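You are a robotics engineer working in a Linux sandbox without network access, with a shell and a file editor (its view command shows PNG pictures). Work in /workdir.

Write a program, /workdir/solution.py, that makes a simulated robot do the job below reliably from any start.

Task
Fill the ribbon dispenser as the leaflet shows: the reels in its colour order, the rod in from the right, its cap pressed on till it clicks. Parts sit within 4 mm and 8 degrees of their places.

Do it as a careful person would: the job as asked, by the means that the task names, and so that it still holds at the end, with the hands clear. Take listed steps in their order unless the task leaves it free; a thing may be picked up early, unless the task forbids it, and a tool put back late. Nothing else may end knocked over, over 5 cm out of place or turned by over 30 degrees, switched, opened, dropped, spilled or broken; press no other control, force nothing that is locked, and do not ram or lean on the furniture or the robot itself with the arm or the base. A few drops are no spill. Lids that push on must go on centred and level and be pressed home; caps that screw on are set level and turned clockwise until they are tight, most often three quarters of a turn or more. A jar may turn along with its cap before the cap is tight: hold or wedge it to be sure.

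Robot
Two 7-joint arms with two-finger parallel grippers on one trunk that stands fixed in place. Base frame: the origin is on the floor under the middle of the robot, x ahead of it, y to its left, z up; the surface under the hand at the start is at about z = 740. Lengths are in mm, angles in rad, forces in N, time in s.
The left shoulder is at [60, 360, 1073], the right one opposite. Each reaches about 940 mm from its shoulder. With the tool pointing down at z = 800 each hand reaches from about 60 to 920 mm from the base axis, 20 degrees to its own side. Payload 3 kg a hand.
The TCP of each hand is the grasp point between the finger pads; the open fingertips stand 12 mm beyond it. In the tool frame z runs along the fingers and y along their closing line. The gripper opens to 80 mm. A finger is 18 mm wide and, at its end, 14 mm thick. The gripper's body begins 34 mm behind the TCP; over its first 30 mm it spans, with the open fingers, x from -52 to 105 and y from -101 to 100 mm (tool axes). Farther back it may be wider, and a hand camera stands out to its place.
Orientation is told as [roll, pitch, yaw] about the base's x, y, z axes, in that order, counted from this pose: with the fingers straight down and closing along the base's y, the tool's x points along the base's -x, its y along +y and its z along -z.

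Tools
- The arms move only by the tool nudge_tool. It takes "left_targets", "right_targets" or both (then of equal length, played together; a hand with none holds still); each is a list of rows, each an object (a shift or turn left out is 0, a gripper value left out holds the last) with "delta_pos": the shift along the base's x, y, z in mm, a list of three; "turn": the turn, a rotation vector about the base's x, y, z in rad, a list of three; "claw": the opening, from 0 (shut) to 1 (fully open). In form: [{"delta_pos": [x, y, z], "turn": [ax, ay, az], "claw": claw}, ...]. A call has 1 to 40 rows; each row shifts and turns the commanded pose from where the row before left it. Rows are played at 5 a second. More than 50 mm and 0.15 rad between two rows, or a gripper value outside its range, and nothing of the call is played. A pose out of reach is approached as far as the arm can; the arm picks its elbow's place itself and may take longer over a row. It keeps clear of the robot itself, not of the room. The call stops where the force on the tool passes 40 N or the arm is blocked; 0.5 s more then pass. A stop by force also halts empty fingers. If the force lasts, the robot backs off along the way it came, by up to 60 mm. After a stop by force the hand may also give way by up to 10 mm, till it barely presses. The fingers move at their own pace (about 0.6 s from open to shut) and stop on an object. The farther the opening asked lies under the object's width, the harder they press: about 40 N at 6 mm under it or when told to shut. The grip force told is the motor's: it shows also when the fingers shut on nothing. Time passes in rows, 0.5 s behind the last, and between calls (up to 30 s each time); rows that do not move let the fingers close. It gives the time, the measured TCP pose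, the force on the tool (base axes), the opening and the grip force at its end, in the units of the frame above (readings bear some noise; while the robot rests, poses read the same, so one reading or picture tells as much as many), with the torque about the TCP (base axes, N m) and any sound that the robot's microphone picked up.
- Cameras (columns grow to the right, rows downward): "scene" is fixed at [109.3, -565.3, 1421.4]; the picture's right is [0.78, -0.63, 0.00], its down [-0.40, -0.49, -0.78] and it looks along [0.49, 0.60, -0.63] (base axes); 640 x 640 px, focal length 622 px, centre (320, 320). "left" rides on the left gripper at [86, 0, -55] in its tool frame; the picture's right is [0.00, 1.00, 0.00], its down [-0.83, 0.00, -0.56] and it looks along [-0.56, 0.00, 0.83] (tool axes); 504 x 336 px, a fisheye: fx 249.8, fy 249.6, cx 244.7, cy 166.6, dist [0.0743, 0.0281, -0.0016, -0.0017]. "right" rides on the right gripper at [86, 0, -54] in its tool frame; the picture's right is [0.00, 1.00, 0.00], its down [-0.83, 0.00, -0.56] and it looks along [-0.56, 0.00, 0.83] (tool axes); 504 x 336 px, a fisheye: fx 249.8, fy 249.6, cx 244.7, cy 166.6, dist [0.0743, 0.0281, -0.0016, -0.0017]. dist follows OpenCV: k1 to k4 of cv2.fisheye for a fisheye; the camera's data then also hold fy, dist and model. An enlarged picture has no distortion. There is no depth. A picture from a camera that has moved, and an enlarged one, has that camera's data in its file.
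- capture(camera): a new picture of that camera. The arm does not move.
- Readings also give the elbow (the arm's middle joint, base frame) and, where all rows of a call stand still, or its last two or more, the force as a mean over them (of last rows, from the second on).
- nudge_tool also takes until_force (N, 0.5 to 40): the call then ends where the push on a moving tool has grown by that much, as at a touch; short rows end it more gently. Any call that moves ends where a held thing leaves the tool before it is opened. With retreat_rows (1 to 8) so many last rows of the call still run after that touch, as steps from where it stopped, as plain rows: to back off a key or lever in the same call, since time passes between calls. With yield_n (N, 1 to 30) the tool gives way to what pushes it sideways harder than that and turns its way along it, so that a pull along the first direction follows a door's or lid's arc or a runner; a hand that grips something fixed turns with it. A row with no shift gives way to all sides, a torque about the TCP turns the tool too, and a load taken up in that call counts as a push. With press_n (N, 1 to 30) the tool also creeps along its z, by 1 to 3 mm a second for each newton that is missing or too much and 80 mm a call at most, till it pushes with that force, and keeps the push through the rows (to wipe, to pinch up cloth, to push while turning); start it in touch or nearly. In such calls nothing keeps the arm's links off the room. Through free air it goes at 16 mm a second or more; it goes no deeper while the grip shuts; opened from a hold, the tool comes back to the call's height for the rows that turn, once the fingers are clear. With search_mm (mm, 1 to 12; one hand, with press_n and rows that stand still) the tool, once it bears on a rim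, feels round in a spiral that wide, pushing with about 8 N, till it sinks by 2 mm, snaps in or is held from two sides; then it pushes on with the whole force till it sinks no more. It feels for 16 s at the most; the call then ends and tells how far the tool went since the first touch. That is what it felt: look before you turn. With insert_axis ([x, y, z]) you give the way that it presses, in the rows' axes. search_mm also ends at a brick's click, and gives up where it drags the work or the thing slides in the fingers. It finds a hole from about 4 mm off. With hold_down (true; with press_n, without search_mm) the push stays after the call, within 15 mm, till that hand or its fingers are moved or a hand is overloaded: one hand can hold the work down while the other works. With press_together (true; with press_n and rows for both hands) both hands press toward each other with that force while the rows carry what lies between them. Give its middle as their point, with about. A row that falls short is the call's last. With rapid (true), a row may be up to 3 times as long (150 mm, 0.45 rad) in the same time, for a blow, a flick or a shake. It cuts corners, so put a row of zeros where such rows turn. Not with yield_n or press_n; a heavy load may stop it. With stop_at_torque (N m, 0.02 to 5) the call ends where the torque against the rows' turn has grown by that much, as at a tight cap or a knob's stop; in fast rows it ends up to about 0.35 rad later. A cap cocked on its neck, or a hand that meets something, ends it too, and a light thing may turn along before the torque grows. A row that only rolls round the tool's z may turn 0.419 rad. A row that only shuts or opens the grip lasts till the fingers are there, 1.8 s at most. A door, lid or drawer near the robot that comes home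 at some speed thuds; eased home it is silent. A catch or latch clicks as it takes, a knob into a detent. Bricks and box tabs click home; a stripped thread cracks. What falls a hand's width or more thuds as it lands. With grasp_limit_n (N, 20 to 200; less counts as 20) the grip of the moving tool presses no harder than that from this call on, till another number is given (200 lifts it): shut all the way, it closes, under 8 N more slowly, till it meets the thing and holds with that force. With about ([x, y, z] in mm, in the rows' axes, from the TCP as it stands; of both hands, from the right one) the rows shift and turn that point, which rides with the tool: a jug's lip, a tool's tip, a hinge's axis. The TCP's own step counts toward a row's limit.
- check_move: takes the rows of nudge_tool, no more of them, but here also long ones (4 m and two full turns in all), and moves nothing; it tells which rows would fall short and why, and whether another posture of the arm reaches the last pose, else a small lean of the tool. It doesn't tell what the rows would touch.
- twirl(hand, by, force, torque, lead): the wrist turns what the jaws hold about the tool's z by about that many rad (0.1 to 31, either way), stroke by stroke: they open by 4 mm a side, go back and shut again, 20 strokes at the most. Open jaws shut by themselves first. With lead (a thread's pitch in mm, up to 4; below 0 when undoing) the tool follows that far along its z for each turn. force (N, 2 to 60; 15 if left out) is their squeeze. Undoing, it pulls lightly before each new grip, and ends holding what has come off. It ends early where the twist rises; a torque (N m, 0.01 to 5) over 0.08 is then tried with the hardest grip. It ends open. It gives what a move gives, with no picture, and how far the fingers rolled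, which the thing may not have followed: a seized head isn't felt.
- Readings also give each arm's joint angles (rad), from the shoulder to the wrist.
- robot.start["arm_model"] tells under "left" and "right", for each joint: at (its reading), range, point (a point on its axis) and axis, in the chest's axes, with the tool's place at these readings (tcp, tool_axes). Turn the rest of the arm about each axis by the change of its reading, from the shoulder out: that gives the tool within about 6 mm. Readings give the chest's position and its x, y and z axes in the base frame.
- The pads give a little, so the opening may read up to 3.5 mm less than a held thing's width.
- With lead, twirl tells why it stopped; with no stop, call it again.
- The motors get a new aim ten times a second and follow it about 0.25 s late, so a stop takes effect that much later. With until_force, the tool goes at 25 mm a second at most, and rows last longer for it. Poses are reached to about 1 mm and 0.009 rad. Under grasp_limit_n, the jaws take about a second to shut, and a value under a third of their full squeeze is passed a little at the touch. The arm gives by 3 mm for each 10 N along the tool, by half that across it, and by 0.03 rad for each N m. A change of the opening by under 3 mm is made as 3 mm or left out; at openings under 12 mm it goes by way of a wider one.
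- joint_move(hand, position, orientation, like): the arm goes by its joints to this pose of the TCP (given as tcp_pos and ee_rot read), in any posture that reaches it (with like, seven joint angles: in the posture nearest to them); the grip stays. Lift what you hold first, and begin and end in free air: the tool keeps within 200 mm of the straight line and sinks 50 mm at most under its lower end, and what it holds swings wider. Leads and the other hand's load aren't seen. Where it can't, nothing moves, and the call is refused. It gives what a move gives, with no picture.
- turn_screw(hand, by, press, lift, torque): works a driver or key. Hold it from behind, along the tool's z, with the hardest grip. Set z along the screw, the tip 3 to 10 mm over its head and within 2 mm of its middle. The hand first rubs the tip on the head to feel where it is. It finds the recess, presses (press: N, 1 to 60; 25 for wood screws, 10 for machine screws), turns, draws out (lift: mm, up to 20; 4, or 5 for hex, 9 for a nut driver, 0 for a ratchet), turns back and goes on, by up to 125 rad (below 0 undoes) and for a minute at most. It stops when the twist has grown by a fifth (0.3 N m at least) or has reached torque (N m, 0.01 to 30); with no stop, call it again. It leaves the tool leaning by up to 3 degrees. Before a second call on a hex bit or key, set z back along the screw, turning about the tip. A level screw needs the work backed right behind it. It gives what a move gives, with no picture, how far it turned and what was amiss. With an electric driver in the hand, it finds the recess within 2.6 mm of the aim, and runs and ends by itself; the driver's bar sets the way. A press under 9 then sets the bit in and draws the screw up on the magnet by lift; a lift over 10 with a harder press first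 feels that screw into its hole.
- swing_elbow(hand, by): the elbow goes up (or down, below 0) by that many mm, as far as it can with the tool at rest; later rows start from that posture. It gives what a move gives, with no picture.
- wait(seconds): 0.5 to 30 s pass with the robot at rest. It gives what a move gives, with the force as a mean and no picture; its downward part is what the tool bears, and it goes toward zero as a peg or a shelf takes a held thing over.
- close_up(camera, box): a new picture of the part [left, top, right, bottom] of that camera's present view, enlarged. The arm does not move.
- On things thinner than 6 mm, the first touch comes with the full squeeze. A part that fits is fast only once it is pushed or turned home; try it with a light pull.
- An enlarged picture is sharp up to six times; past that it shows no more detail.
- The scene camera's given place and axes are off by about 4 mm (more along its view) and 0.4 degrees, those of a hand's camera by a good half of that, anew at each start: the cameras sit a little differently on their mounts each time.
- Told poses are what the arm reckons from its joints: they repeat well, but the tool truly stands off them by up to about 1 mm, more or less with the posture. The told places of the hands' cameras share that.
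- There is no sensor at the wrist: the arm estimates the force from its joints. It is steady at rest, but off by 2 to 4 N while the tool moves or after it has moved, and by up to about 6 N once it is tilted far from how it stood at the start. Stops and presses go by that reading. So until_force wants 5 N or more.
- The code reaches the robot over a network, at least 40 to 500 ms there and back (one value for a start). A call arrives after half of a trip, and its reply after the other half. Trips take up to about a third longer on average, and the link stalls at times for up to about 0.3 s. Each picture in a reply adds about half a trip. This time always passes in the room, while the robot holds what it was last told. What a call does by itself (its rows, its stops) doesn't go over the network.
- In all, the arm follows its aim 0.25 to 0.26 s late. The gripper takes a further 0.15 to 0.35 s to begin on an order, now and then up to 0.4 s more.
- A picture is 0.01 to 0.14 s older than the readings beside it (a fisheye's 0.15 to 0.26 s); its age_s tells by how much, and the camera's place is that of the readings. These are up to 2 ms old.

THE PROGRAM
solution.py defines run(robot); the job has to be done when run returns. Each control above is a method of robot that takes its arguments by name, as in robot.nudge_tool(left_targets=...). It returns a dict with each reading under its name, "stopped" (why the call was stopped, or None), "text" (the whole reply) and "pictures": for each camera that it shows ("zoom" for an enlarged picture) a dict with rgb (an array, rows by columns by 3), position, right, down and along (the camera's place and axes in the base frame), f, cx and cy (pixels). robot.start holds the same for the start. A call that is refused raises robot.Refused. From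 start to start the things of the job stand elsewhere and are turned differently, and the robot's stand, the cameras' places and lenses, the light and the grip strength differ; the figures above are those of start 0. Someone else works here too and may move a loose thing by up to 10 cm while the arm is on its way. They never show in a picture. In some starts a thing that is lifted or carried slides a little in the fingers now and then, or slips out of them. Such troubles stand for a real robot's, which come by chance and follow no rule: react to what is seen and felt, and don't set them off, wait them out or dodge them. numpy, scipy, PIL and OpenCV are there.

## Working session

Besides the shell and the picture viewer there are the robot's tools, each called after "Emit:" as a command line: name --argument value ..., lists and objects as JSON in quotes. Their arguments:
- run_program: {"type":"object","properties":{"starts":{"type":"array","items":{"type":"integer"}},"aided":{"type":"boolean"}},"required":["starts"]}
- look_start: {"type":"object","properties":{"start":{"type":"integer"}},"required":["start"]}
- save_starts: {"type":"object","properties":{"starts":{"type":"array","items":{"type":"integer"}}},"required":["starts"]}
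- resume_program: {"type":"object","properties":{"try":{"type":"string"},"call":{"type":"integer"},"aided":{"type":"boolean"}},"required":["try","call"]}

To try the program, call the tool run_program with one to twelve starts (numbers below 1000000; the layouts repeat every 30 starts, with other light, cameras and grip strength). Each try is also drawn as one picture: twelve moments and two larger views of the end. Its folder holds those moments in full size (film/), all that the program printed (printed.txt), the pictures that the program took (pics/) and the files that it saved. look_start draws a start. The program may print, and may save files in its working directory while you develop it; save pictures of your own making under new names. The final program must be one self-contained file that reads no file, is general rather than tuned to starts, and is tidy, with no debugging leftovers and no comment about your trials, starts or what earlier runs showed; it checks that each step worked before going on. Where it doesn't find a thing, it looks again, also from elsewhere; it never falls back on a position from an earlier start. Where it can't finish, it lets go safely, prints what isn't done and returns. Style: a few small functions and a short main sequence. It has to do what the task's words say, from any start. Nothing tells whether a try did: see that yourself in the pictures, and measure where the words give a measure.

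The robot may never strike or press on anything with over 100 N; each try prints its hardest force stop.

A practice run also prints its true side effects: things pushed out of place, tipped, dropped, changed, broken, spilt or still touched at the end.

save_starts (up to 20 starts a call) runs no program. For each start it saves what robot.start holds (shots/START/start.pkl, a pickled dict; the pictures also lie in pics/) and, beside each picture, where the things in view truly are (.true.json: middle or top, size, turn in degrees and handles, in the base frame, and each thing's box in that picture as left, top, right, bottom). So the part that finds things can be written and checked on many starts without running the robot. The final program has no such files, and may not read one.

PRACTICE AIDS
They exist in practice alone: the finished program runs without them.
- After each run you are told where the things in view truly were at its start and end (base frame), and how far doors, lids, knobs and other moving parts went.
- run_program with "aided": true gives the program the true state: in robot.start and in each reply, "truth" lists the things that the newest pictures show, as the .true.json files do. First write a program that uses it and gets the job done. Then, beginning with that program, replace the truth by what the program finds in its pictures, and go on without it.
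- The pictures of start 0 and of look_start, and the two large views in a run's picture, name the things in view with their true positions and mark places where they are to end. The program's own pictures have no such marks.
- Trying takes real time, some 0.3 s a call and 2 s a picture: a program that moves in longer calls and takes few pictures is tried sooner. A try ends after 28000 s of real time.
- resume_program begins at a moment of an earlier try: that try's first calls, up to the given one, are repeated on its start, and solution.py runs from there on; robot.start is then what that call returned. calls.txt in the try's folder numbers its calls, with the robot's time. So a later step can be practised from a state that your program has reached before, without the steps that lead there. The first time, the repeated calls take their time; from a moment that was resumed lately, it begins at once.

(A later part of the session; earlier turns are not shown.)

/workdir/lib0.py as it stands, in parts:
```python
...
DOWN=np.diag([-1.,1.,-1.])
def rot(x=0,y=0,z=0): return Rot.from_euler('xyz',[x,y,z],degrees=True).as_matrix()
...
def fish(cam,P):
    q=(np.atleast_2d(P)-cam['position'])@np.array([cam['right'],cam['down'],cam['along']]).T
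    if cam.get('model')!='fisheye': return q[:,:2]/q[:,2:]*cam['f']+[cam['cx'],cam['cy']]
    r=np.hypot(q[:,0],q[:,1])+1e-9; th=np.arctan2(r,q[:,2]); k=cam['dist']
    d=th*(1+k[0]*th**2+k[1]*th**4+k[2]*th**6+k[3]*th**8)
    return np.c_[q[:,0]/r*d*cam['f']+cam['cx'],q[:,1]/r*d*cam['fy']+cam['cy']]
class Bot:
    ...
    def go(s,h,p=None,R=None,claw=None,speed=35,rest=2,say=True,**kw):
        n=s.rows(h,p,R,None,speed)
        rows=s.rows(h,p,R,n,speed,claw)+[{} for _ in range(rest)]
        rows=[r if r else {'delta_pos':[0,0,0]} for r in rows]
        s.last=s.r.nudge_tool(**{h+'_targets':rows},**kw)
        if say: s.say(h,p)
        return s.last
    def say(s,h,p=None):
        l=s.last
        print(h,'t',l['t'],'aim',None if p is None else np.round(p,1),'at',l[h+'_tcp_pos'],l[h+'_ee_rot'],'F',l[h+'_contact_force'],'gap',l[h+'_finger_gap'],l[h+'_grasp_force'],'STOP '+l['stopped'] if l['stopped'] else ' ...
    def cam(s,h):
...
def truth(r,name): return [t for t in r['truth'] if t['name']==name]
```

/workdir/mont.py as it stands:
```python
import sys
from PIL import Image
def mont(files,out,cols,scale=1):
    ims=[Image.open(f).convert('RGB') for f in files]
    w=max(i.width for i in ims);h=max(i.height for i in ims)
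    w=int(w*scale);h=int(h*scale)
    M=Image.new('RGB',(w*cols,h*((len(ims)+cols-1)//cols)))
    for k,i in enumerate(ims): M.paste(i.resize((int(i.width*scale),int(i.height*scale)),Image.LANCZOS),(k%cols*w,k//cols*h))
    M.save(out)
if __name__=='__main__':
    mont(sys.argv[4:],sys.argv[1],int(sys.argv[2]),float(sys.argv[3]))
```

View /workdir/v/m.png

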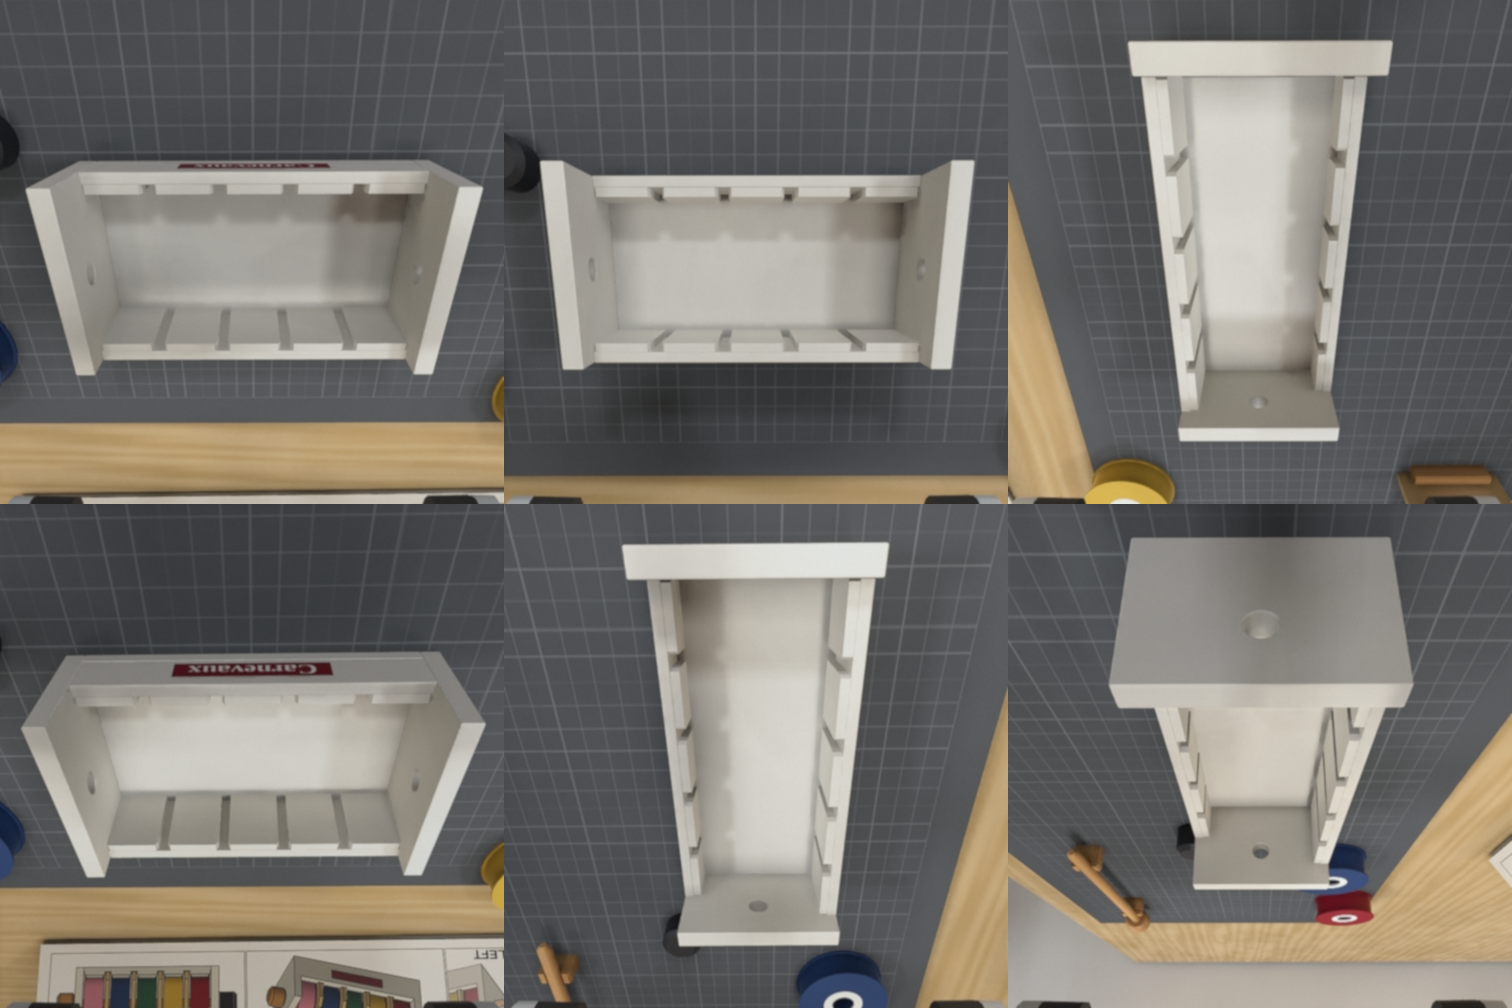

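View /workdir/v/m2.png

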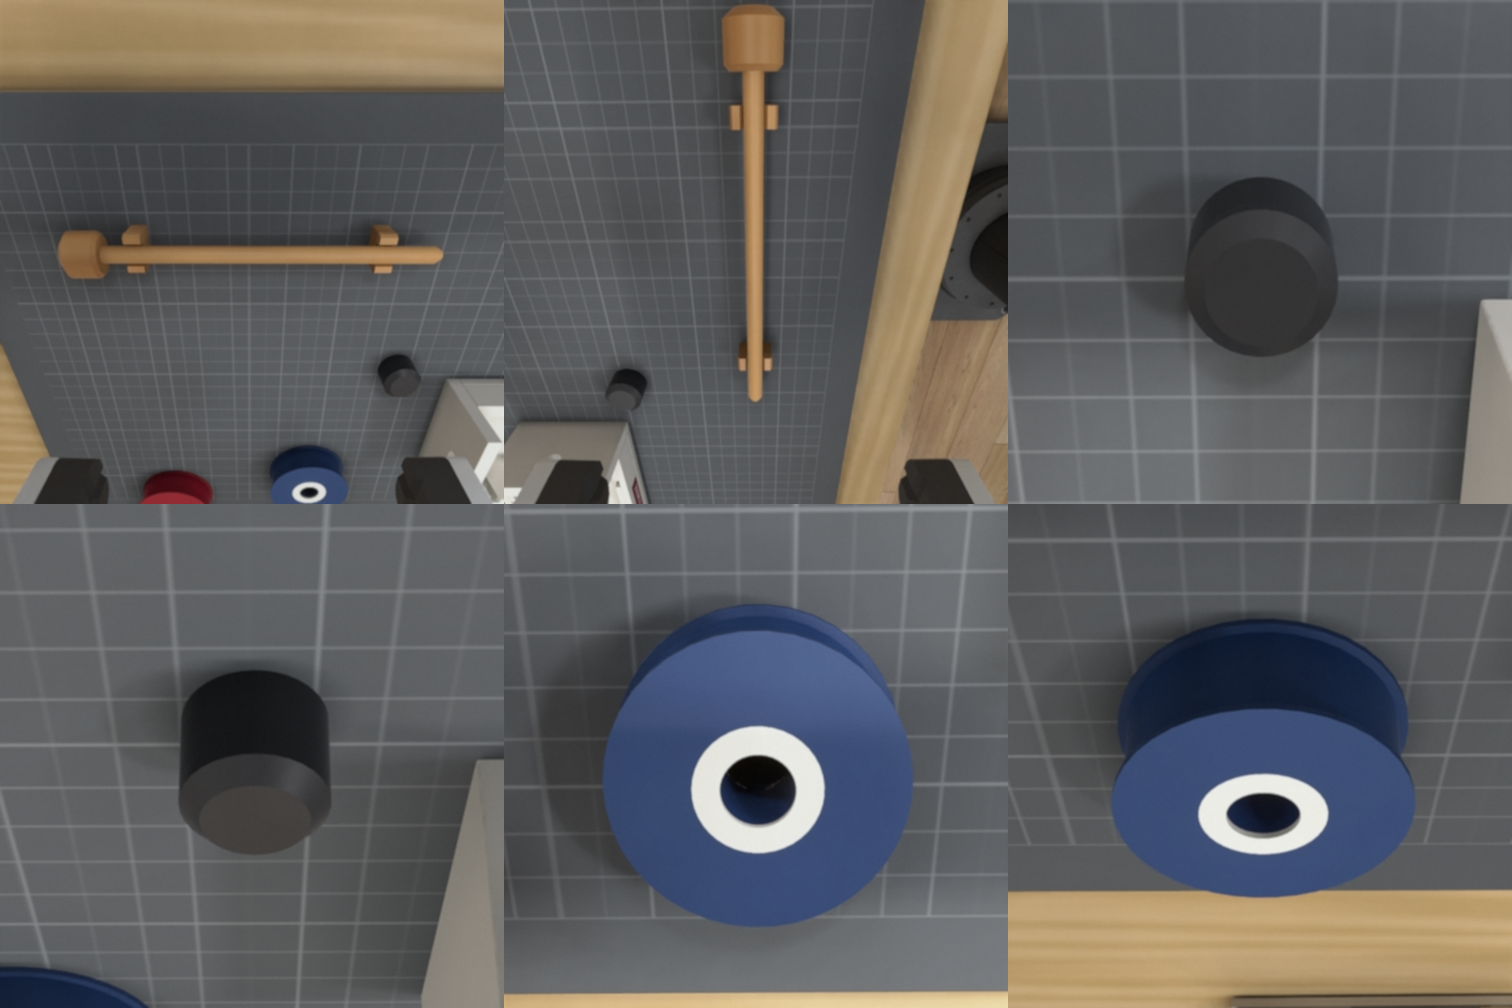

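View /workdir/v/m3.png

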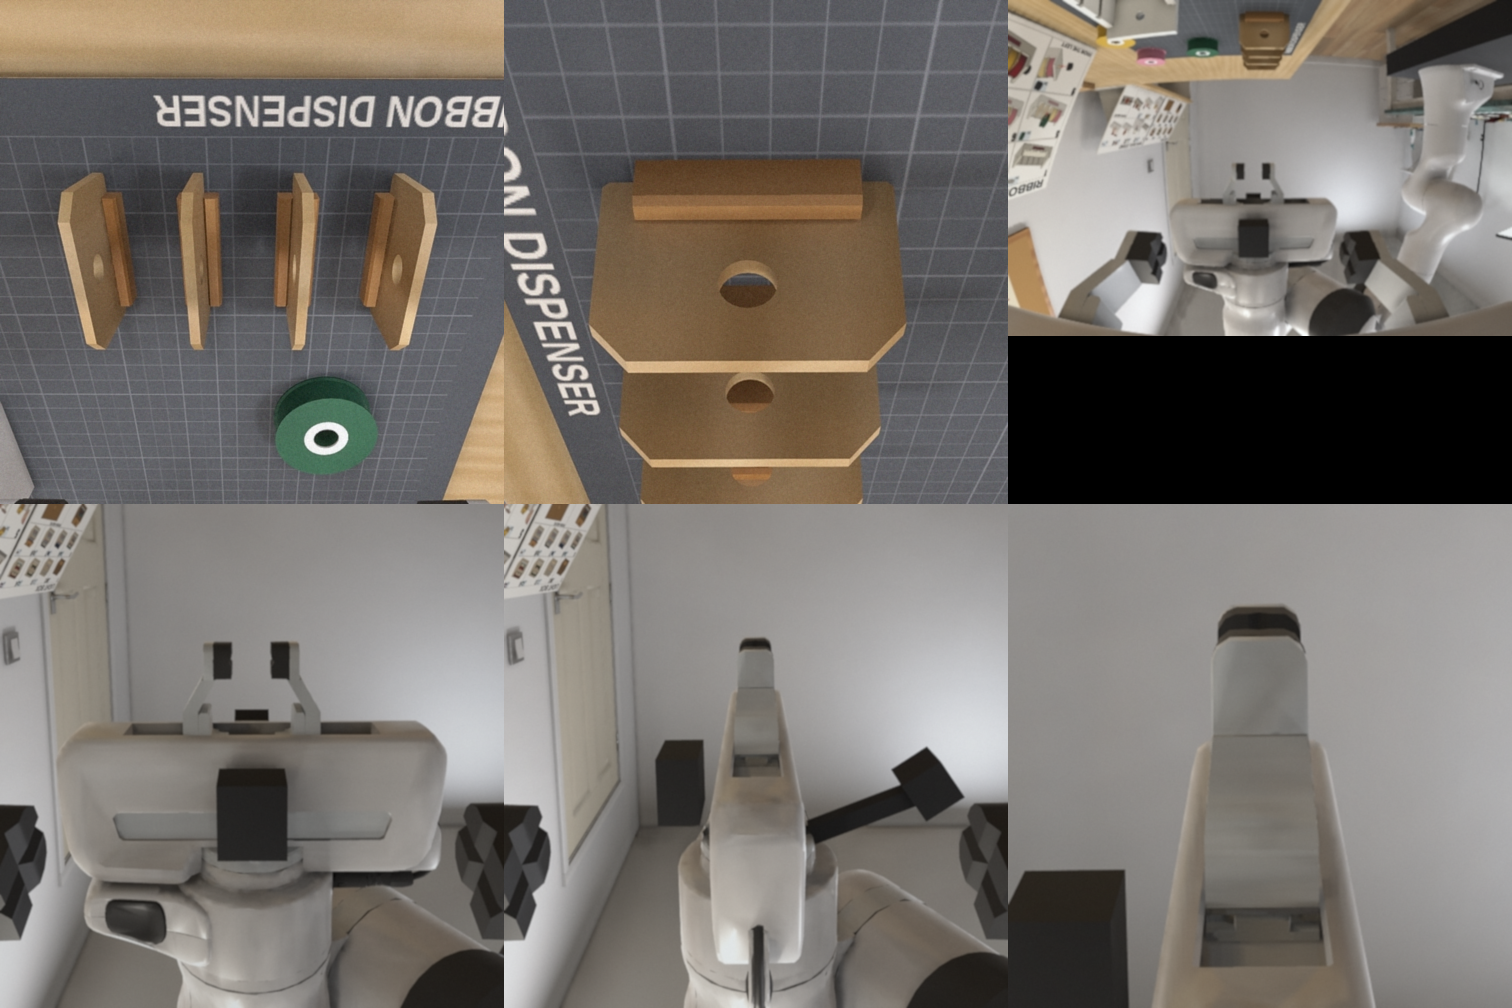

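```bash
cd /workdir; cat > dev.py <<'E'
import json,glob,numpy as np,cv2
from PIL import Image
from scipy.spatial.transform import Rotation as Rot
from scipy.optimize import least_squares
from scipy import ndimage as ndi
def V(*a): return np.array(a,float)
def load(f):
    p=json.load(open(f[:-4]+'.json'))
    for k in('position','right','down','along'): p[k]=np.array(p[k])
    p['rgb']=np.array(Image.open(f).convert('RGB')); return p
def mounted(p,m):
    A=np.array([p['right'],p['down'],p['along']]).T
    q=dict(p); q['position']=p['position']+A@m[:3]; A=A@Rot.from_rotvec(np.array(m[3:6])/100).as_matrix()
    q['right'],q['down'],q['along']=A.T; return q
def proj(p,P):
    q=(np.asarray(P)-p['position'])@np.array([p['right'],p['down'],p['along']]).T
    return q[...,:2]/q[...,2:]*p['f']+[p['cx']-.5,p['cy']-.5]
def ortho(p,o,ex,ey,w,h,s=6,grid=5):
    u,v=np.meshgrid((np.arange(int(2*w*s))+.5)/s-w,(np.arange(int(2*h*s))+.5)/s-h)
    uv=proj(p,o+u[...,None]*np.array(ex)+v[...,None]*np.array(ey)).astype(np.float32)
    im=cv2.remap(p['rgb'],uv[...,0],uv[...,1],cv2.INTER_CUBIC)
    if grid:
        for a in np.arange(-(w//grid)*grid,w,grid):
            x=int((a+w)*s); cv2.line(im,(x,0),(x,8),(255,0,0),1)
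            if a%(2*grid)==0: cv2.putText(im,'%d'%a,(x-8,20),0,.35,(255,0,0),1)
        for b in np.arange(-(h//grid)*grid,h,grid):
            y=int((b+h)*s); cv2.line(im,(0,y),(8,y),(255,0,0),1)
            if b%(2*grid)==0: cv2.putText(im,'%d'%b,(10,y+4),0,.35,(255,0,0),1)
            for a in np.arange(-(w//grid)*grid,w,grid): im[y,int((a+w)*s)]=(255,0,0)
    return im
def seg(a,b,n=8,m=.12):
    t=np.linspace(m,1-m,n)[:,None]; a=np.array(a,float);b=np.array(b,float)
    return a+t*(b-a),np.tile((b-a)/np.linalg.norm(b-a),(n,1))
def cat(L): return np.vstack([l[0] for l in L]),np.vstack([l[1] for l in L])
def find(p,P,T,r):
    u=proj(p,P); t=proj(p,P+.1*T)-u; t/=np.linalg.norm(t,axis=1)[:,None]; n=np.c_[-t[:,1],t[:,0]]
    s=np.arange(-r,r+.01,.25); a=np.arange(-3,4)
    g=(u[:,None,None]+s[None,:,None,None]*n[:,None,None]+a[None,None,:,None]*t[:,None,None])
    im=p['rgb'].astype(float)
    pr=np.stack([ndi.map_coordinates(im[...,c],[g[...,1],g[...,0]],order=1,mode='nearest').mean(2) for c in range(3)],-1)
    d=np.linalg.norm(ndi.gaussian_filter1d(pr,3,axis=1,order=1,mode='nearest'),axis=2)*4
    k=np.argmax(d*np.exp(-.5*(s/r)**2),1).clip(1,len(s)-2); i=np.arange(len(k))
    for _ in range(4): k=(k+np.sign(d[i,k+1]-d[i,k-1])*(np.maximum(d[i,k+1],d[i,k-1])>d[i,k])).astype(int).clip(1,len(s)-2)
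    return u+s[k][:,None]*n,n,d[i,k]
def fit(pics,model,x,rs=(12,8,5,3,3),minq=4,prior=None):
    x=np.array(x,float)
    for r in rs:
        ob=[find(*model(x,i,p),r) for i,p in enumerate(pics)]
        def res(x):
            o=[]
            for i,p in enumerate(pics):
                c,P,T=model(x,i,p); e,n,q=ob[i]
                o.append(((proj(c,P)-e)*n).sum(1)*(q>minq))
            if prior: o.append(prior(x))
            return np.concatenate(o)
        s=least_squares(res,x,loss='cauchy',f_scale=r/5); x=s.x
    print('med',np.median(abs(s.fun[s.fun!=0])).round(2),'x',x.round(2))
    return x
def show(pics,model,x,out='v/m.png',cols=3,k=1):
    ims=[]
    for i,p in enumerate(pics):
        c,P,T=model(x,i,p); im=cv2.resize(p['rgb'],None,fx=k,fy=k,interpolation=cv2.INTER_CUBIC)
        for u in (proj(c,P)+.5)*k-.5: cv2.circle(im,tuple((u*16).astype(int)),16,(255,0,0),-1,cv2.LINE_AA,4)
        ims.append(im)
    save(ims,out,cols)
def save(ims,out='v/m.png',cols=3):
    w=max(i.shape[1] for i in ims);h=max(i.shape[0] for i in ims); cols=min(cols,len(ims))
    M=np.zeros((h*((len(ims)+cols-1)//cols),w*cols,3),np.uint8)
    for k,i in enumerate(ims): M[k//cols*h:k//cols*h+i.shape[0],k%cols*w:k%cols*w+i.shape[1]]=i
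    Image.fromarray(M).save(out)
E
cat > g1.py <<'E'
from dev import *
pics=[load(f'runs/007_start0/pics/{n:03d}_zoom.png') for n in (3,6,8,11,13,16)]
B=V(660,-25,748)
def model(x,i,p):
    L=[]
    t,hb,hf,e=x[6:10]
    for s in(1,-1):
        a,b=75+e,75-t-e
        L+=[seg((-37,s*a,54),(37,s*a,54)),seg((-37,s*b,54),(37,s*b,54)),seg((37+e,s*a,54),(37+e,s*b,54),3,.3),seg((-37-e,s*a,54),(-37-e,s*b,54),3,.3)]
    L+=[seg((37+e,-60,hb),(37+e,60,hb),12),seg((-37-e,-60,hf),(-37-e,60,hf),12)]
    P,T=cat(L)
    return mounted(p,x[:6]),P+B+x[10+3*i:13+3*i],T
x=fit(pics,model,[0]*6+[8,42,26,0]+[0]*18,prior=lambda x:np.r_[x[10:]*.7,x[3:6]*.5])
show(pics,model,x)
np.save('x1.npy',x)
E
python3 g1.py
```

```text
med 0.02 x [-3.100e-01  4.800e-01 -4.220e+00  2.200e-01 -2.200e-01  4.400e-01
  7.590e+00  4.204e+01  2.582e+01  2.400e-01  1.500e-01 -9.000e-02
 -3.000e-02  3.100e-01 -2.000e-02 -1.000e-02  7.300e-01  1.600e-01
 -2.000e-01  2.100e-01  1.000e-01  3.000e-01  3.500e-01  5.800e-01
 -1.200e-01  1.500e-01  5.200e-01 -2.100e-01]
```

View /workdir/v/m.png

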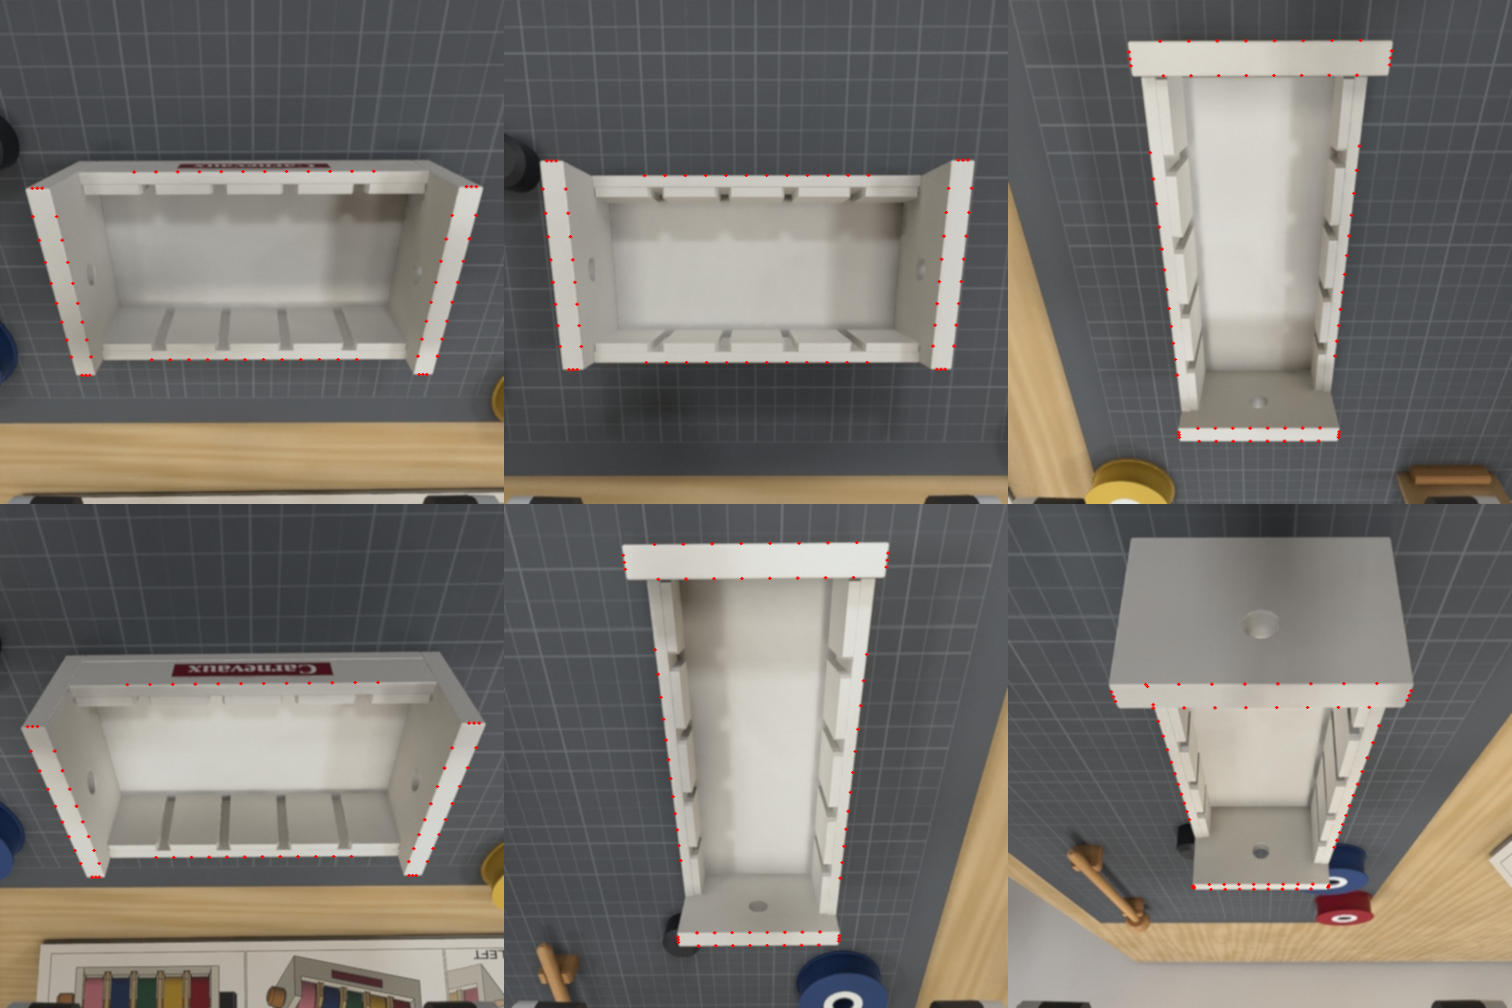

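```bash
cd /workdir; cat > g2.py <<'E'
from dev import *
x=np.load('x1.npy')
L=lambda n:mounted(load(f'runs/007_start0/pics/{n:03d}_zoom.png'),x[:6])
B=V(660,-25,748)
X,Y,Z=np.eye(3)
ims=[ortho(L(6),B+x[13:16]+V(32,0,42),-Y,-X,78,12,9),ortho(L(6),B+x[13:16]+V(-32,0,26),-Y,-X,78,12,9),ortho(L(11),B+x[19:22]+V(29,0,25),-Y,-Z,78,25,9)]
Image.fromarray(np.vstack(ims)).save('v/m.png')
ims=[ortho(L(16),B+x[25:28]+V(0,75,30),X,-Z,40,32,8),ortho(L(16),B+x[25:28]+V(0,-67,30),X,-Z,40,32,8),
 ortho(load('runs/007_start0/pics/038_zoom.png'),V(535,257,771),X,-Z,40,32,8),ortho(L(29),V(713,-182,768),-Y,-X,40,32,8)]
save(ims,'v/m2.png',2)
ims=[ortho(L(20),V(535,-223,764),-Y,-X,95,15,8),ortho(L(22),V(535,-223,764),-Y,-X,95,15,8),np.hstack([ortho(L(27),V(615,-134,748),-Y,-X,47.5,15,8),ortho(L(27),V(615,-134,766),-Y,-X,47.5,15,8)])]
Image.fromarray(np.vstack(ims)).save('v/m3.png')
E
python3 g2.py
```

```text
(no output)
```

View /workdir/v/m.png

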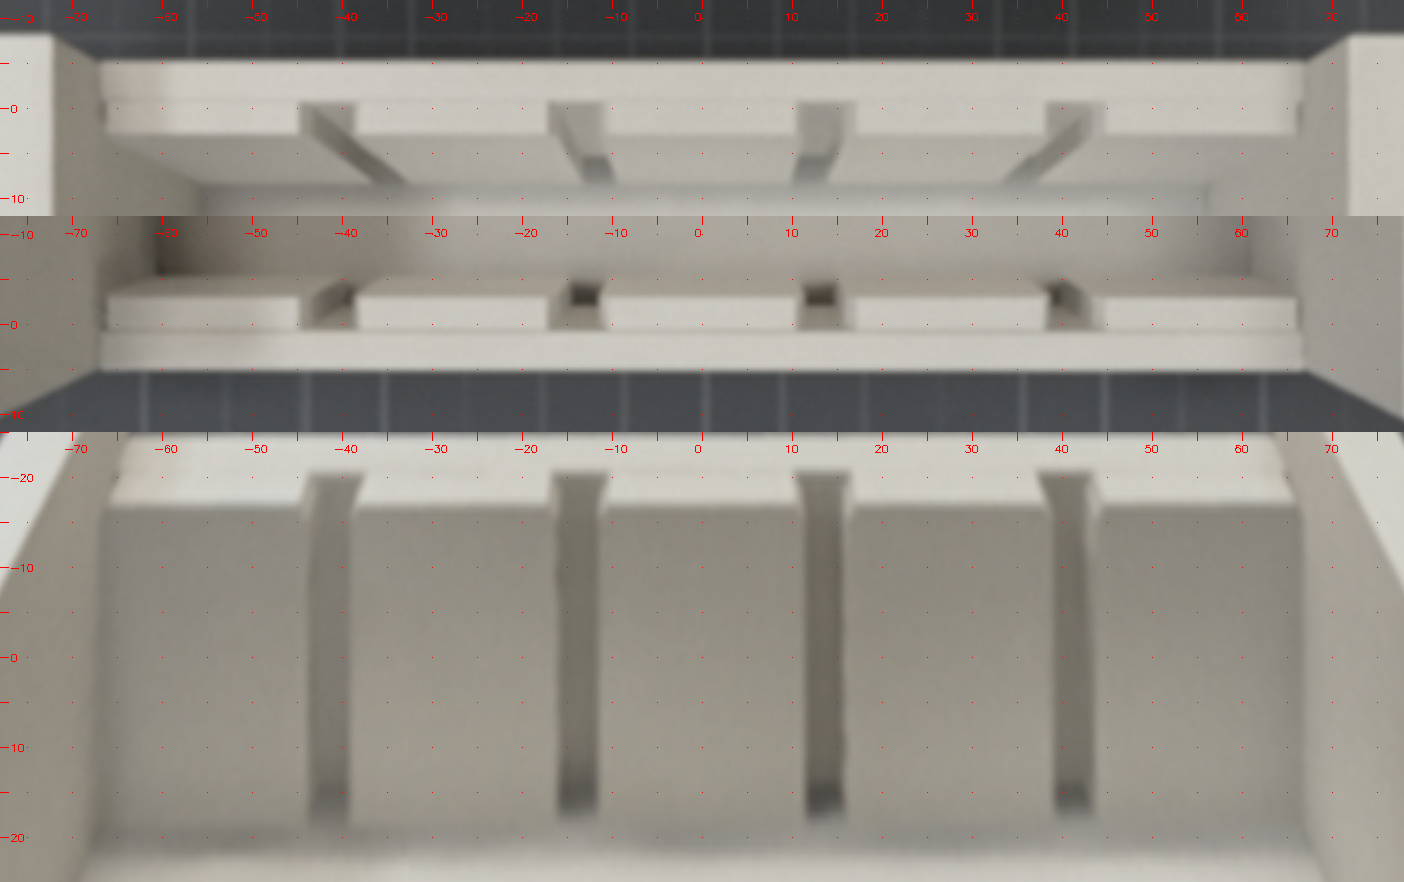

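View /workdir/v/m2.png

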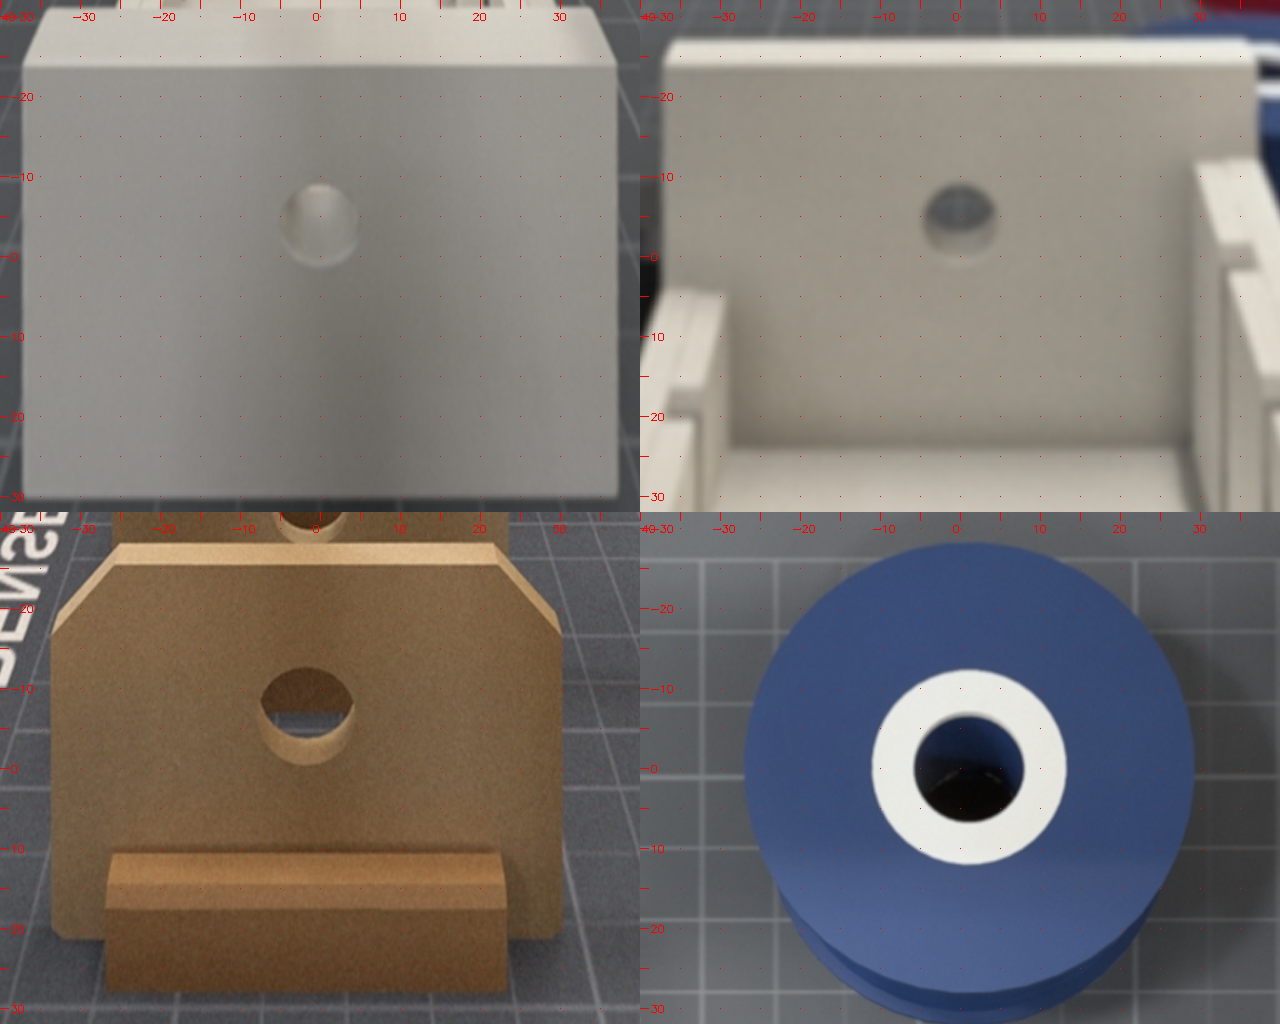

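View /workdir/v/m3.png

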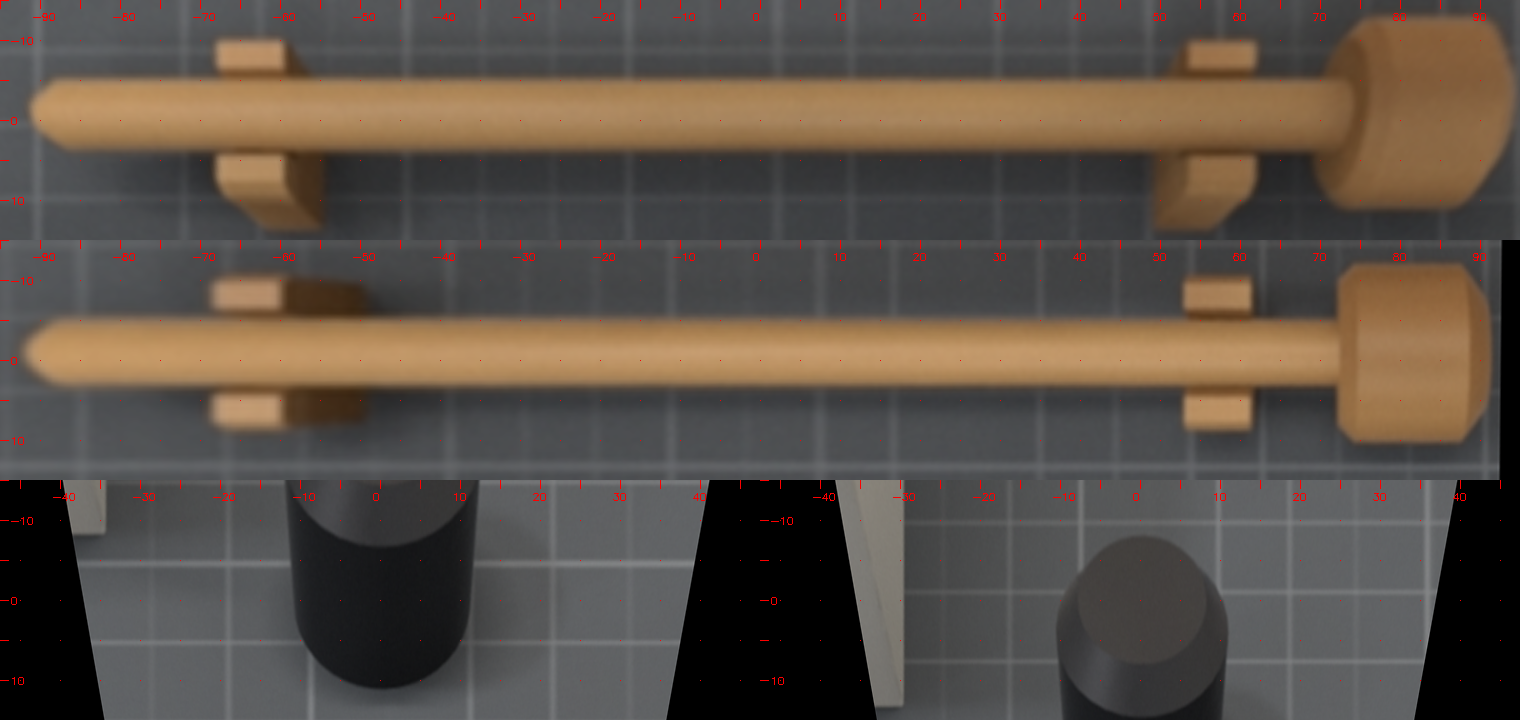

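```bash
cd /workdir; python3 - <<'E'
s=open('lib0.py').read()
s=s.replace("""'STOP '+l['stopped'] if l['stopped'] else '', l.get('sound',''))""","""'q',l[h+'_joint angles'],'STOP '+l['stopped'] if l['stopped'] else '', [x for x in l['text'].split('\\n') if not x.startswith(('left_','right_','t:','chest','left joints','right joints'))])""")
open('lib0.py','w').write(s)
E
cat > e1.py <<'E'
def tr(b,name):
    r=b.r.capture(camera='scene')
    print(name,[(t['centre'],t['yaw'],t['tilt']) for t in truth(r,name)])
def run(robot):
    b=Bot(robot); h='right'
    b.go('left',V(500,330,1000))
    b.go(h,V(560,0,900),DOWN,claw=40)
    for R,p in ((rot(),V(560,0,780)),(rot(y=-30,z=90),V(540,10,790)),(rot(y=-38,z=90),V(540,10,800))):
        b.go(h,p+V(0,0,40),R@DOWN,say=False); b.go(h,p,say=False)
        b.go(h,p-V(0,0,40),speed=2,until_force=6)
        b.go(h,p+V(0,0,60),say=False)
    b.go(h,V(540,0,900),DOWN)
    for R,p in ((rot(y=50,z=-90),V(490,-30,800)),(rot(y=60,z=-90),V(490,-30,800)),(rot(y=70,z=-90),V(490,-30,810))):
        b.go(h,p+V(0,0,40),R@DOWN,say=False); b.go(h,p,say=False)
        b.go(h,p-V(0,0,40),speed=2,until_force=6)
        b.go(h,p+V(0,0,60),say=False)
    b.go(h,V(540,0,900),DOWN,claw=0)
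    b.go(h,V(660,-130,850));b.go(h,V(660,-130,790))
    b.go(h,V(660,-108,790),speed=2,until_force=10)
    b.go(h,V(660,-130,790));b.go(h,V(600,-200,900),claw=80)
    tr(b,'ribbon dispenser')
    # stand the blue reel up
    P=V(714,-183,748); R=rot(y=-27,z=40)@DOWN
    b.go(h,P+V(0,0,80),R); b.go(h,P+V(0,0,17),R,speed=10); b.go(h,None,None,claw=0,rest=5)
    robot.capture(camera=h)
    b.go(h,P+V(0,0,90))
    R2=rot(y=60,z=-90)@DOWN
    b.go(h,V(560,-20,860),R2)
    robot.capture(camera=h); tr(b,'ribbon reel')
    b.go(h,V(540,-20,800),R2); b.go(h,V(540,-20,770),R2,speed=1.5,until_force=6)
    robot.capture(camera=h); tr(b,'ribbon reel')
    b.go(h,None,None,claw=62,rest=5)
    robot.capture(camera=h); tr(b,'ribbon reel')
    b.go(h,None,None,claw=80,rest=3)
    b.go(h,V(540,-40,860),speed=15)
    for i in range(3):
        robot.wait(seconds=3); tr(b,'ribbon reel')
    robot.capture(camera=h)
E
cat lib0.py e1.py > solution.py
```

```text
(no output)
```

Emit:
run_program --starts '[0]' --aided true

```text
start 0: the program ran to its end; ended at 115 s after 58 calls; force stops 0; side effects: none; picture: runs/008_start0/film.png
truly, at the start (base frame, mm): divider middle [535.0, 255.0, 771.0], turned -90.0 degrees; divider middle [535.0, 213.0, 771.0], turned -90.0 degrees; divider middle [535.0, 171.0, 771.0], turned -90.0 degrees; divider middle [535.0, 129.0, 771.0], turned -90.0 degrees; ribbon reel middle [741.0, -283.0, 758.0], turned 152.0 degrees; ribbon reel middle [745.0, 142.0, 758.0], turned 136.0 degrees; ribbon reel middle [635.0, 235.0, 758.0], turned -90.0 degrees; ribbon reel middle [713.0, -182.0, 758.0], turned -3.0 degrees; ribbon reel middle [742.0, 267.0, 758.0], turned -56.0 degrees; wooden rod middle [535.0, -223.0, 764.0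], turned -85.0 degrees; end cap middle [615.0, -134.0, 757.0], turned 65.0 degrees; ribbon dispenser middle [660.0, -25.0, 775.0], turned -90.0 degrees; ribbon dispenser board middle [620.0, -25.0, 752.0], turned -90.0 degrees; ribbon dispenser leaflet middle [935.0, 20.0, 873.0], turned -89.0 degrees
truly, at the end (base frame, mm): divider middle [535.0, 255.0, 771.0], turned -90.0 degrees; divider middle [535.0, 213.0, 771.0], turned -90.0 degrees; divider middle [535.0, 171.0, 771.0], turned -90.0 degrees; divider middle [535.0, 129.0, 771.0], turned -90.0 degrees; ribbon reel middle [741.0, -283.0, 758.0], turned 152.0 degrees; ribbon reel middle [745.0, 142.0, 758.0], turned 136.0 degrees; ribbon reel middle [635.0, 235.0, 758.0], turned -90.0 degrees; ribbon reel middle [538.0, -15.0, 776.0], turned -180.0 degrees; ribbon reel middle [742.0, 267.0, 758.0], turned -56.0 degrees; wooden rod middle [535.0, -223.0, 764.0], turned -87.0 degrees; end cap middle [615.0, -134.0, 757.0], turned 65.0 degrees; ribbon dispenser board middle [620.0, -25.0, 752.0], turned -90.0 degrees; ribbon dispenser middle [660.0, -21.0, 775.0], turned -90.0 degrees; ribbon dispenser leaflet middle [935.0, 20.0, 873.0], turned -89.0 degrees
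0.113, -0.442]  []
right t 91.8 aim [560. -20. 860.] at [559.8, -20.7, 860.2] [-0.002, 1.046, -1.571] F [-3.2, 3.2, 1.1] gap 55.2 40.0 q [-0.426, 0.74, 0.918, 2.136, 1.21, 0.466, 0.717]  []
ribbon reel [([741.0, -283.0, 758.0], 152.0, 0), ([745.0, 142.0, 758.0], 136.0, 0), ([635.0, 235.0, 758.0], -90.0, 0), ([560.0, -14.0, 860.0], -177.0, 87), ([742.0, 267.0, 758.0], -56.0, 0)]
right t 93.5 aim [540. -20. 800.] at [539.9, -19.8, 799.9] [-0.012, 1.051, -1.583] F [-3.3, 4.5, 1.8] gap 55.2 39.8 q [-0.403, 0.894, 0.894, 2.121, 1.276, 0.391, 0.543]  []
right t 97.2 aim [540. -20. 770.] at [540.7, -19.5, 781.2] [0.03, 1.038, -1.545] F [-4.5, 3.4, 2.5] gap 55.2 40.2 q [-0.384, 0.941, 0.878, 2.096, 1.285, 0.363, 0.489] STOP stopped in row 16 (right hand): the force on the tool changed by as much as was asked; the commanded pose now lies on the row's line, as far along as the tool got ["stopped in row 16 (right hand): the force on the tool changed by as much as was asked; the commanded pose now lies on the row's line, as far along as the tool got"]
ribbon reel [([741.0, -283.0, 758.0], 152.0, 0), ([745.0, 142.0, 758.0], 136.0, 0), ([635.0, 235.0, 758.0], -90.0, 0), ([541.0, -13.0, 781.0], -176.0, 87), ([742.0, 267.0, 758.0], -56.0, 0)]
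right t 99.7 aim None at [540.8, -19.9, 781.7] [0.021, 1.042, -1.552] F [-3.3, 2.3, 2.8] gap 62.2 0.1 q [-0.386, 0.937, 0.876, 2.096, 1.281, 0.37, 0.496]  []
ribbon reel [([741.0, -283.0, 758.0], 152.0, 0), ([745.0, 142.0, 758.0], 136.0, 0), ([635.0, 235.0, 758.0], -90.0, 0), ([538.0, -15.0, 776.0], -180.0, 90), ([742.0, 267.0, 758.0], -56.0, 0)]
right t 101.8 aim None at [540.8, -19.9, 781.4] [0.023, 1.042, -1.548] F [-3.7, 2.6, 4.1] gap 80.0 0.1 q [-0.386, 0.939, 0.876, 2.096, 1.281, 0.37, 0.494]  []
right t 104.0 aim [540. -40. 860.] at [539.8, -40.5, 859.3] [0.007, 1.047, -1.562] F [-5.0, 1.9, 1.0] gap 80.0 0.0 q [-0.492, 0.698, 0.948, 2.218, 1.264, 0.478, 0.646]  []
ribbon reel [([741.0, -283.0, 758.0], 152.0, 0), ([745.0, 142.0, 758.0], 136.0, 0), ([635.0, 235.0, 758.0], -90.0, 0), ([538.0, -15.0, 776.0], -180.0, 90), ([742.0, 267.0, 758.0], -56.0, 0)]
ribbon reel [([741.0, -283.0, 758.0], 152.0, 0), ([745.0, 142.0, 758.0], 136.0, 0), ([635.0, 235.0, 758.0], -90.0, 0), ([538.0, -15.0, 776.0], -180.0, 90), ([742.0, 267.0, 758.0], -56.0, 0)]
ribbon reel [([741.0, -283.0, 758.0], 152.0, 0), ([745.0, 142.0, 758.0], 136.0, 0), ([635.0, 235.0, 758.0], -90.0, 0), ([538.0, -15.0, 776.0], -180.0, 90), ([742.0, 267.0, 758.0], -56.0, 0)]
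```

```bash
cd /workdir; cut -c1-215 runs/008_start0/printed.txt | head -22; F=($(ls runs/008_start0/pics/*right.png | grep -v 000_)); python3 mont.py v/m.png 3 1 ${F[@]} runs/008_start0/film/08*
```

```text
left t 1.6 aim [ 500.  330. 1000.] at [500.0, 330.7, 1000.1] [0.0, 0.0, 0.002] F [1.3, -0.7, 0.6] gap 80.0 0.1 q [0.021, -0.223, 0.047, 2.517, 0.014, 0.848, 0.059]  []
right t 4.2 aim [560.   0. 900.] at [559.7, -0.2, 900.1] [0.0, 0.0, 0.0] F [-0.7, 1.6, 0.1] gap 40.0 0.1 q [0.449, 0.422, 0.183, 1.963, -0.108, 0.763, 0.695]  []
right t 10.2 aim [560.   0. 740.] at [559.9, -0.7, 760.5] [0.0, 0.0, 0.0] F [0.5, 2.0, 0.0] gap 40.0 0.1 q [0.489, 0.707, 0.129, 1.925, -0.169, 0.52, 0.735] STOP stopped in row 12 (right hand): the force on the tool
right t 20.7 aim [540.  10. 750.] at [540.0, 10.0, 763.2] [0.0, -0.522, 1.568] F [-1.7, 1.8, 2.4] gap 40.0 0.0 q [-0.208, 0.922, 0.723, 2.112, -0.433, 0.12, -0.901] STOP stopped in row 16 (right hand): the force on 
right t 29.4 aim [540.  10. 760.] at [540.5, 9.4, 768.6] [0.0, -0.667, 1.576] F [-2.6, 2.7, 1.6] gap 40.0 0.1 q [-0.353, 1.035, 0.831, 2.136, -0.426, 0.066, -1.03] STOP stopped in row 18 (right hand): the force on t
right t 35.0 aim [540.   0. 900.] at [539.3, -0.3, 900.8] [0.002, -0.002, 0.0] F [-1.8, 1.1, 0.7] gap 40.0 0.1 q [0.386, 0.386, 0.267, 2.032, -0.147, 0.74, 0.744]  []
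right t 45.2 aim [490. -30. 760.] at [490.6, -29.5, 762.7] [0.0, 0.873, -1.567] F [-3.6, 2.6, 2.4] gap 40.0 0.0 q [-0.065, 0.702, 0.599, 2.196, 1.59, 0.433, 0.401] STOP stopped in row 21 (right hand): the force on t
right t 53.5 aim [490. -30. 760.] at [489.0, -29.3, 770.7] [0.004, 1.049, -1.569] F [-4.1, 2.3, 2.9] gap 40.0 0.1 q [-0.133, 0.719, 0.592, 2.213, 1.655, 0.618, 0.283] STOP stopped in row 17 (right hand): the force o
right t 61.8 aim [490. -30. 770.] at [489.2, -30.0, 781.0] [0.004, 1.215, -1.568] F [-4.1, 3.6, 4.7] gap 40.0 0.1 q [-0.192, 0.749, 0.583, 2.22, 1.653, 0.792, 0.223] STOP stopped in row 17 (right hand): the force on
right t 67.6 aim [540.   0. 900.] at [539.7, 0.7, 900.8] [0.002, -0.002, -0.004] F [0.1, 0.7, 1.0] gap 0.0 30.1 q [0.384, 0.389, 0.269, 2.026, -0.15, 0.742, 0.749]  []
right t 69.8 aim [ 660. -130.  850.] at [660.0, -130.3, 849.4] [0.002, -0.002, -0.004] F [-0.5, 0.5, 1.1] gap 0.0 30.9 q [0.195, 0.583, 0.182, 1.854, -0.15, 0.716, 0.466]  []
right t 71.2 aim [ 660. -130.  790.] at [660.1, -129.8, 790.3] [0.002, -0.002, -0.004] F [-0.1, 1.8, -1.1] gap 0.0 30.8 q [0.215, 0.702, 0.157, 1.831, -0.173, 0.621, 0.48]  []
right t 73.9 aim [ 660. -108.  790.] at [659.7, -113.9, 790.7] [0.002, 0.0, -0.005] F [0.7, 1.1, 0.2] gap 0.0 30.9 q [0.237, 0.714, 0.159, 1.806, -0.173, 0.634, 0.503] STOP stopped in row 10 (right hand): the force 
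right t 75.1 aim [ 660. -130.  790.] at [660.2, -130.3, 789.7] [0.002, -0.002, -0.005] F [-0.1, 1.7, 0.7] gap 0.0 31.4 q [0.215, 0.703, 0.155, 1.829, -0.171, 0.62, 0.478]  []
right t 77.1 aim [ 600. -200.  900.] at [600.5, -199.4, 900.2] [-0.005, -0.002, -0.004] F [0.1, 0.4, 0.7] gap 79.8 0.0 q [0.101, 0.293, 0.19, 2.168, -0.096, 0.686, 0.361]  []
ribbon dispenser [([660.0, -20.0, 775.0], -90.0, 0)]
right t 79.8 aim [ 714. -183.  828.] at [714.0, -182.9, 828.1] [0.0, -0.468, 0.696] F [-2.1, 1.1, 0.7] gap 79.8 0.1 q [-0.202, 0.709, 0.44, 1.99, -0.188, 0.101, -0.429]  []
right t 82.2 aim [ 714. -183.  765.] at [713.8, -182.5, 765.0] [0.003, -0.475, 0.705] F [-1.7, 0.1, 0.8] gap 79.8 0.1 q [-0.161, 0.857, 0.387, 1.929, -0.215, 0.012, -0.447]  []
right t 84.6 aim None at [713.8, -182.5, 764.9] [0.003, -0.475, 0.705] F [-1.8, 0.1, 0.7] gap 55.2 40.2 q [-0.159, 0.857, 0.386, 1.929, -0.215, 0.012, -0.447]  []
right t 86.4 aim [ 714. -183.  838.] at [714.0, -183.5, 837.8] [0.003, -0.475, 0.705] F [-2.5, 1.6, -0.2] gap 55.2 39.9 q [-0.234, 0.693, 0.471, 1.998, -0.19, 0.113, -0.442]  []
right t 91.8 aim [560. -20. 860.] at [559.8, -20.7, 860.2] [-0.002, 1.046, -1.571] F [-3.2, 3.2, 1.1] gap 55.2 40.0 q [-0.426, 0.74, 0.918, 2.136, 1.21, 0.466, 0.717]  []
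ribbon reel [([741.0, -283.0, 758.0], 152.0, 0), ([745.0, 142.0, 758.0], 136.0, 0), ([635.0, 235.0, 758.0], -90.0, 0), ([560.0, -14.0, 860.0], -177.0, 87), ([742.0, 267.0, 758.0], -56.0, 0)]
```

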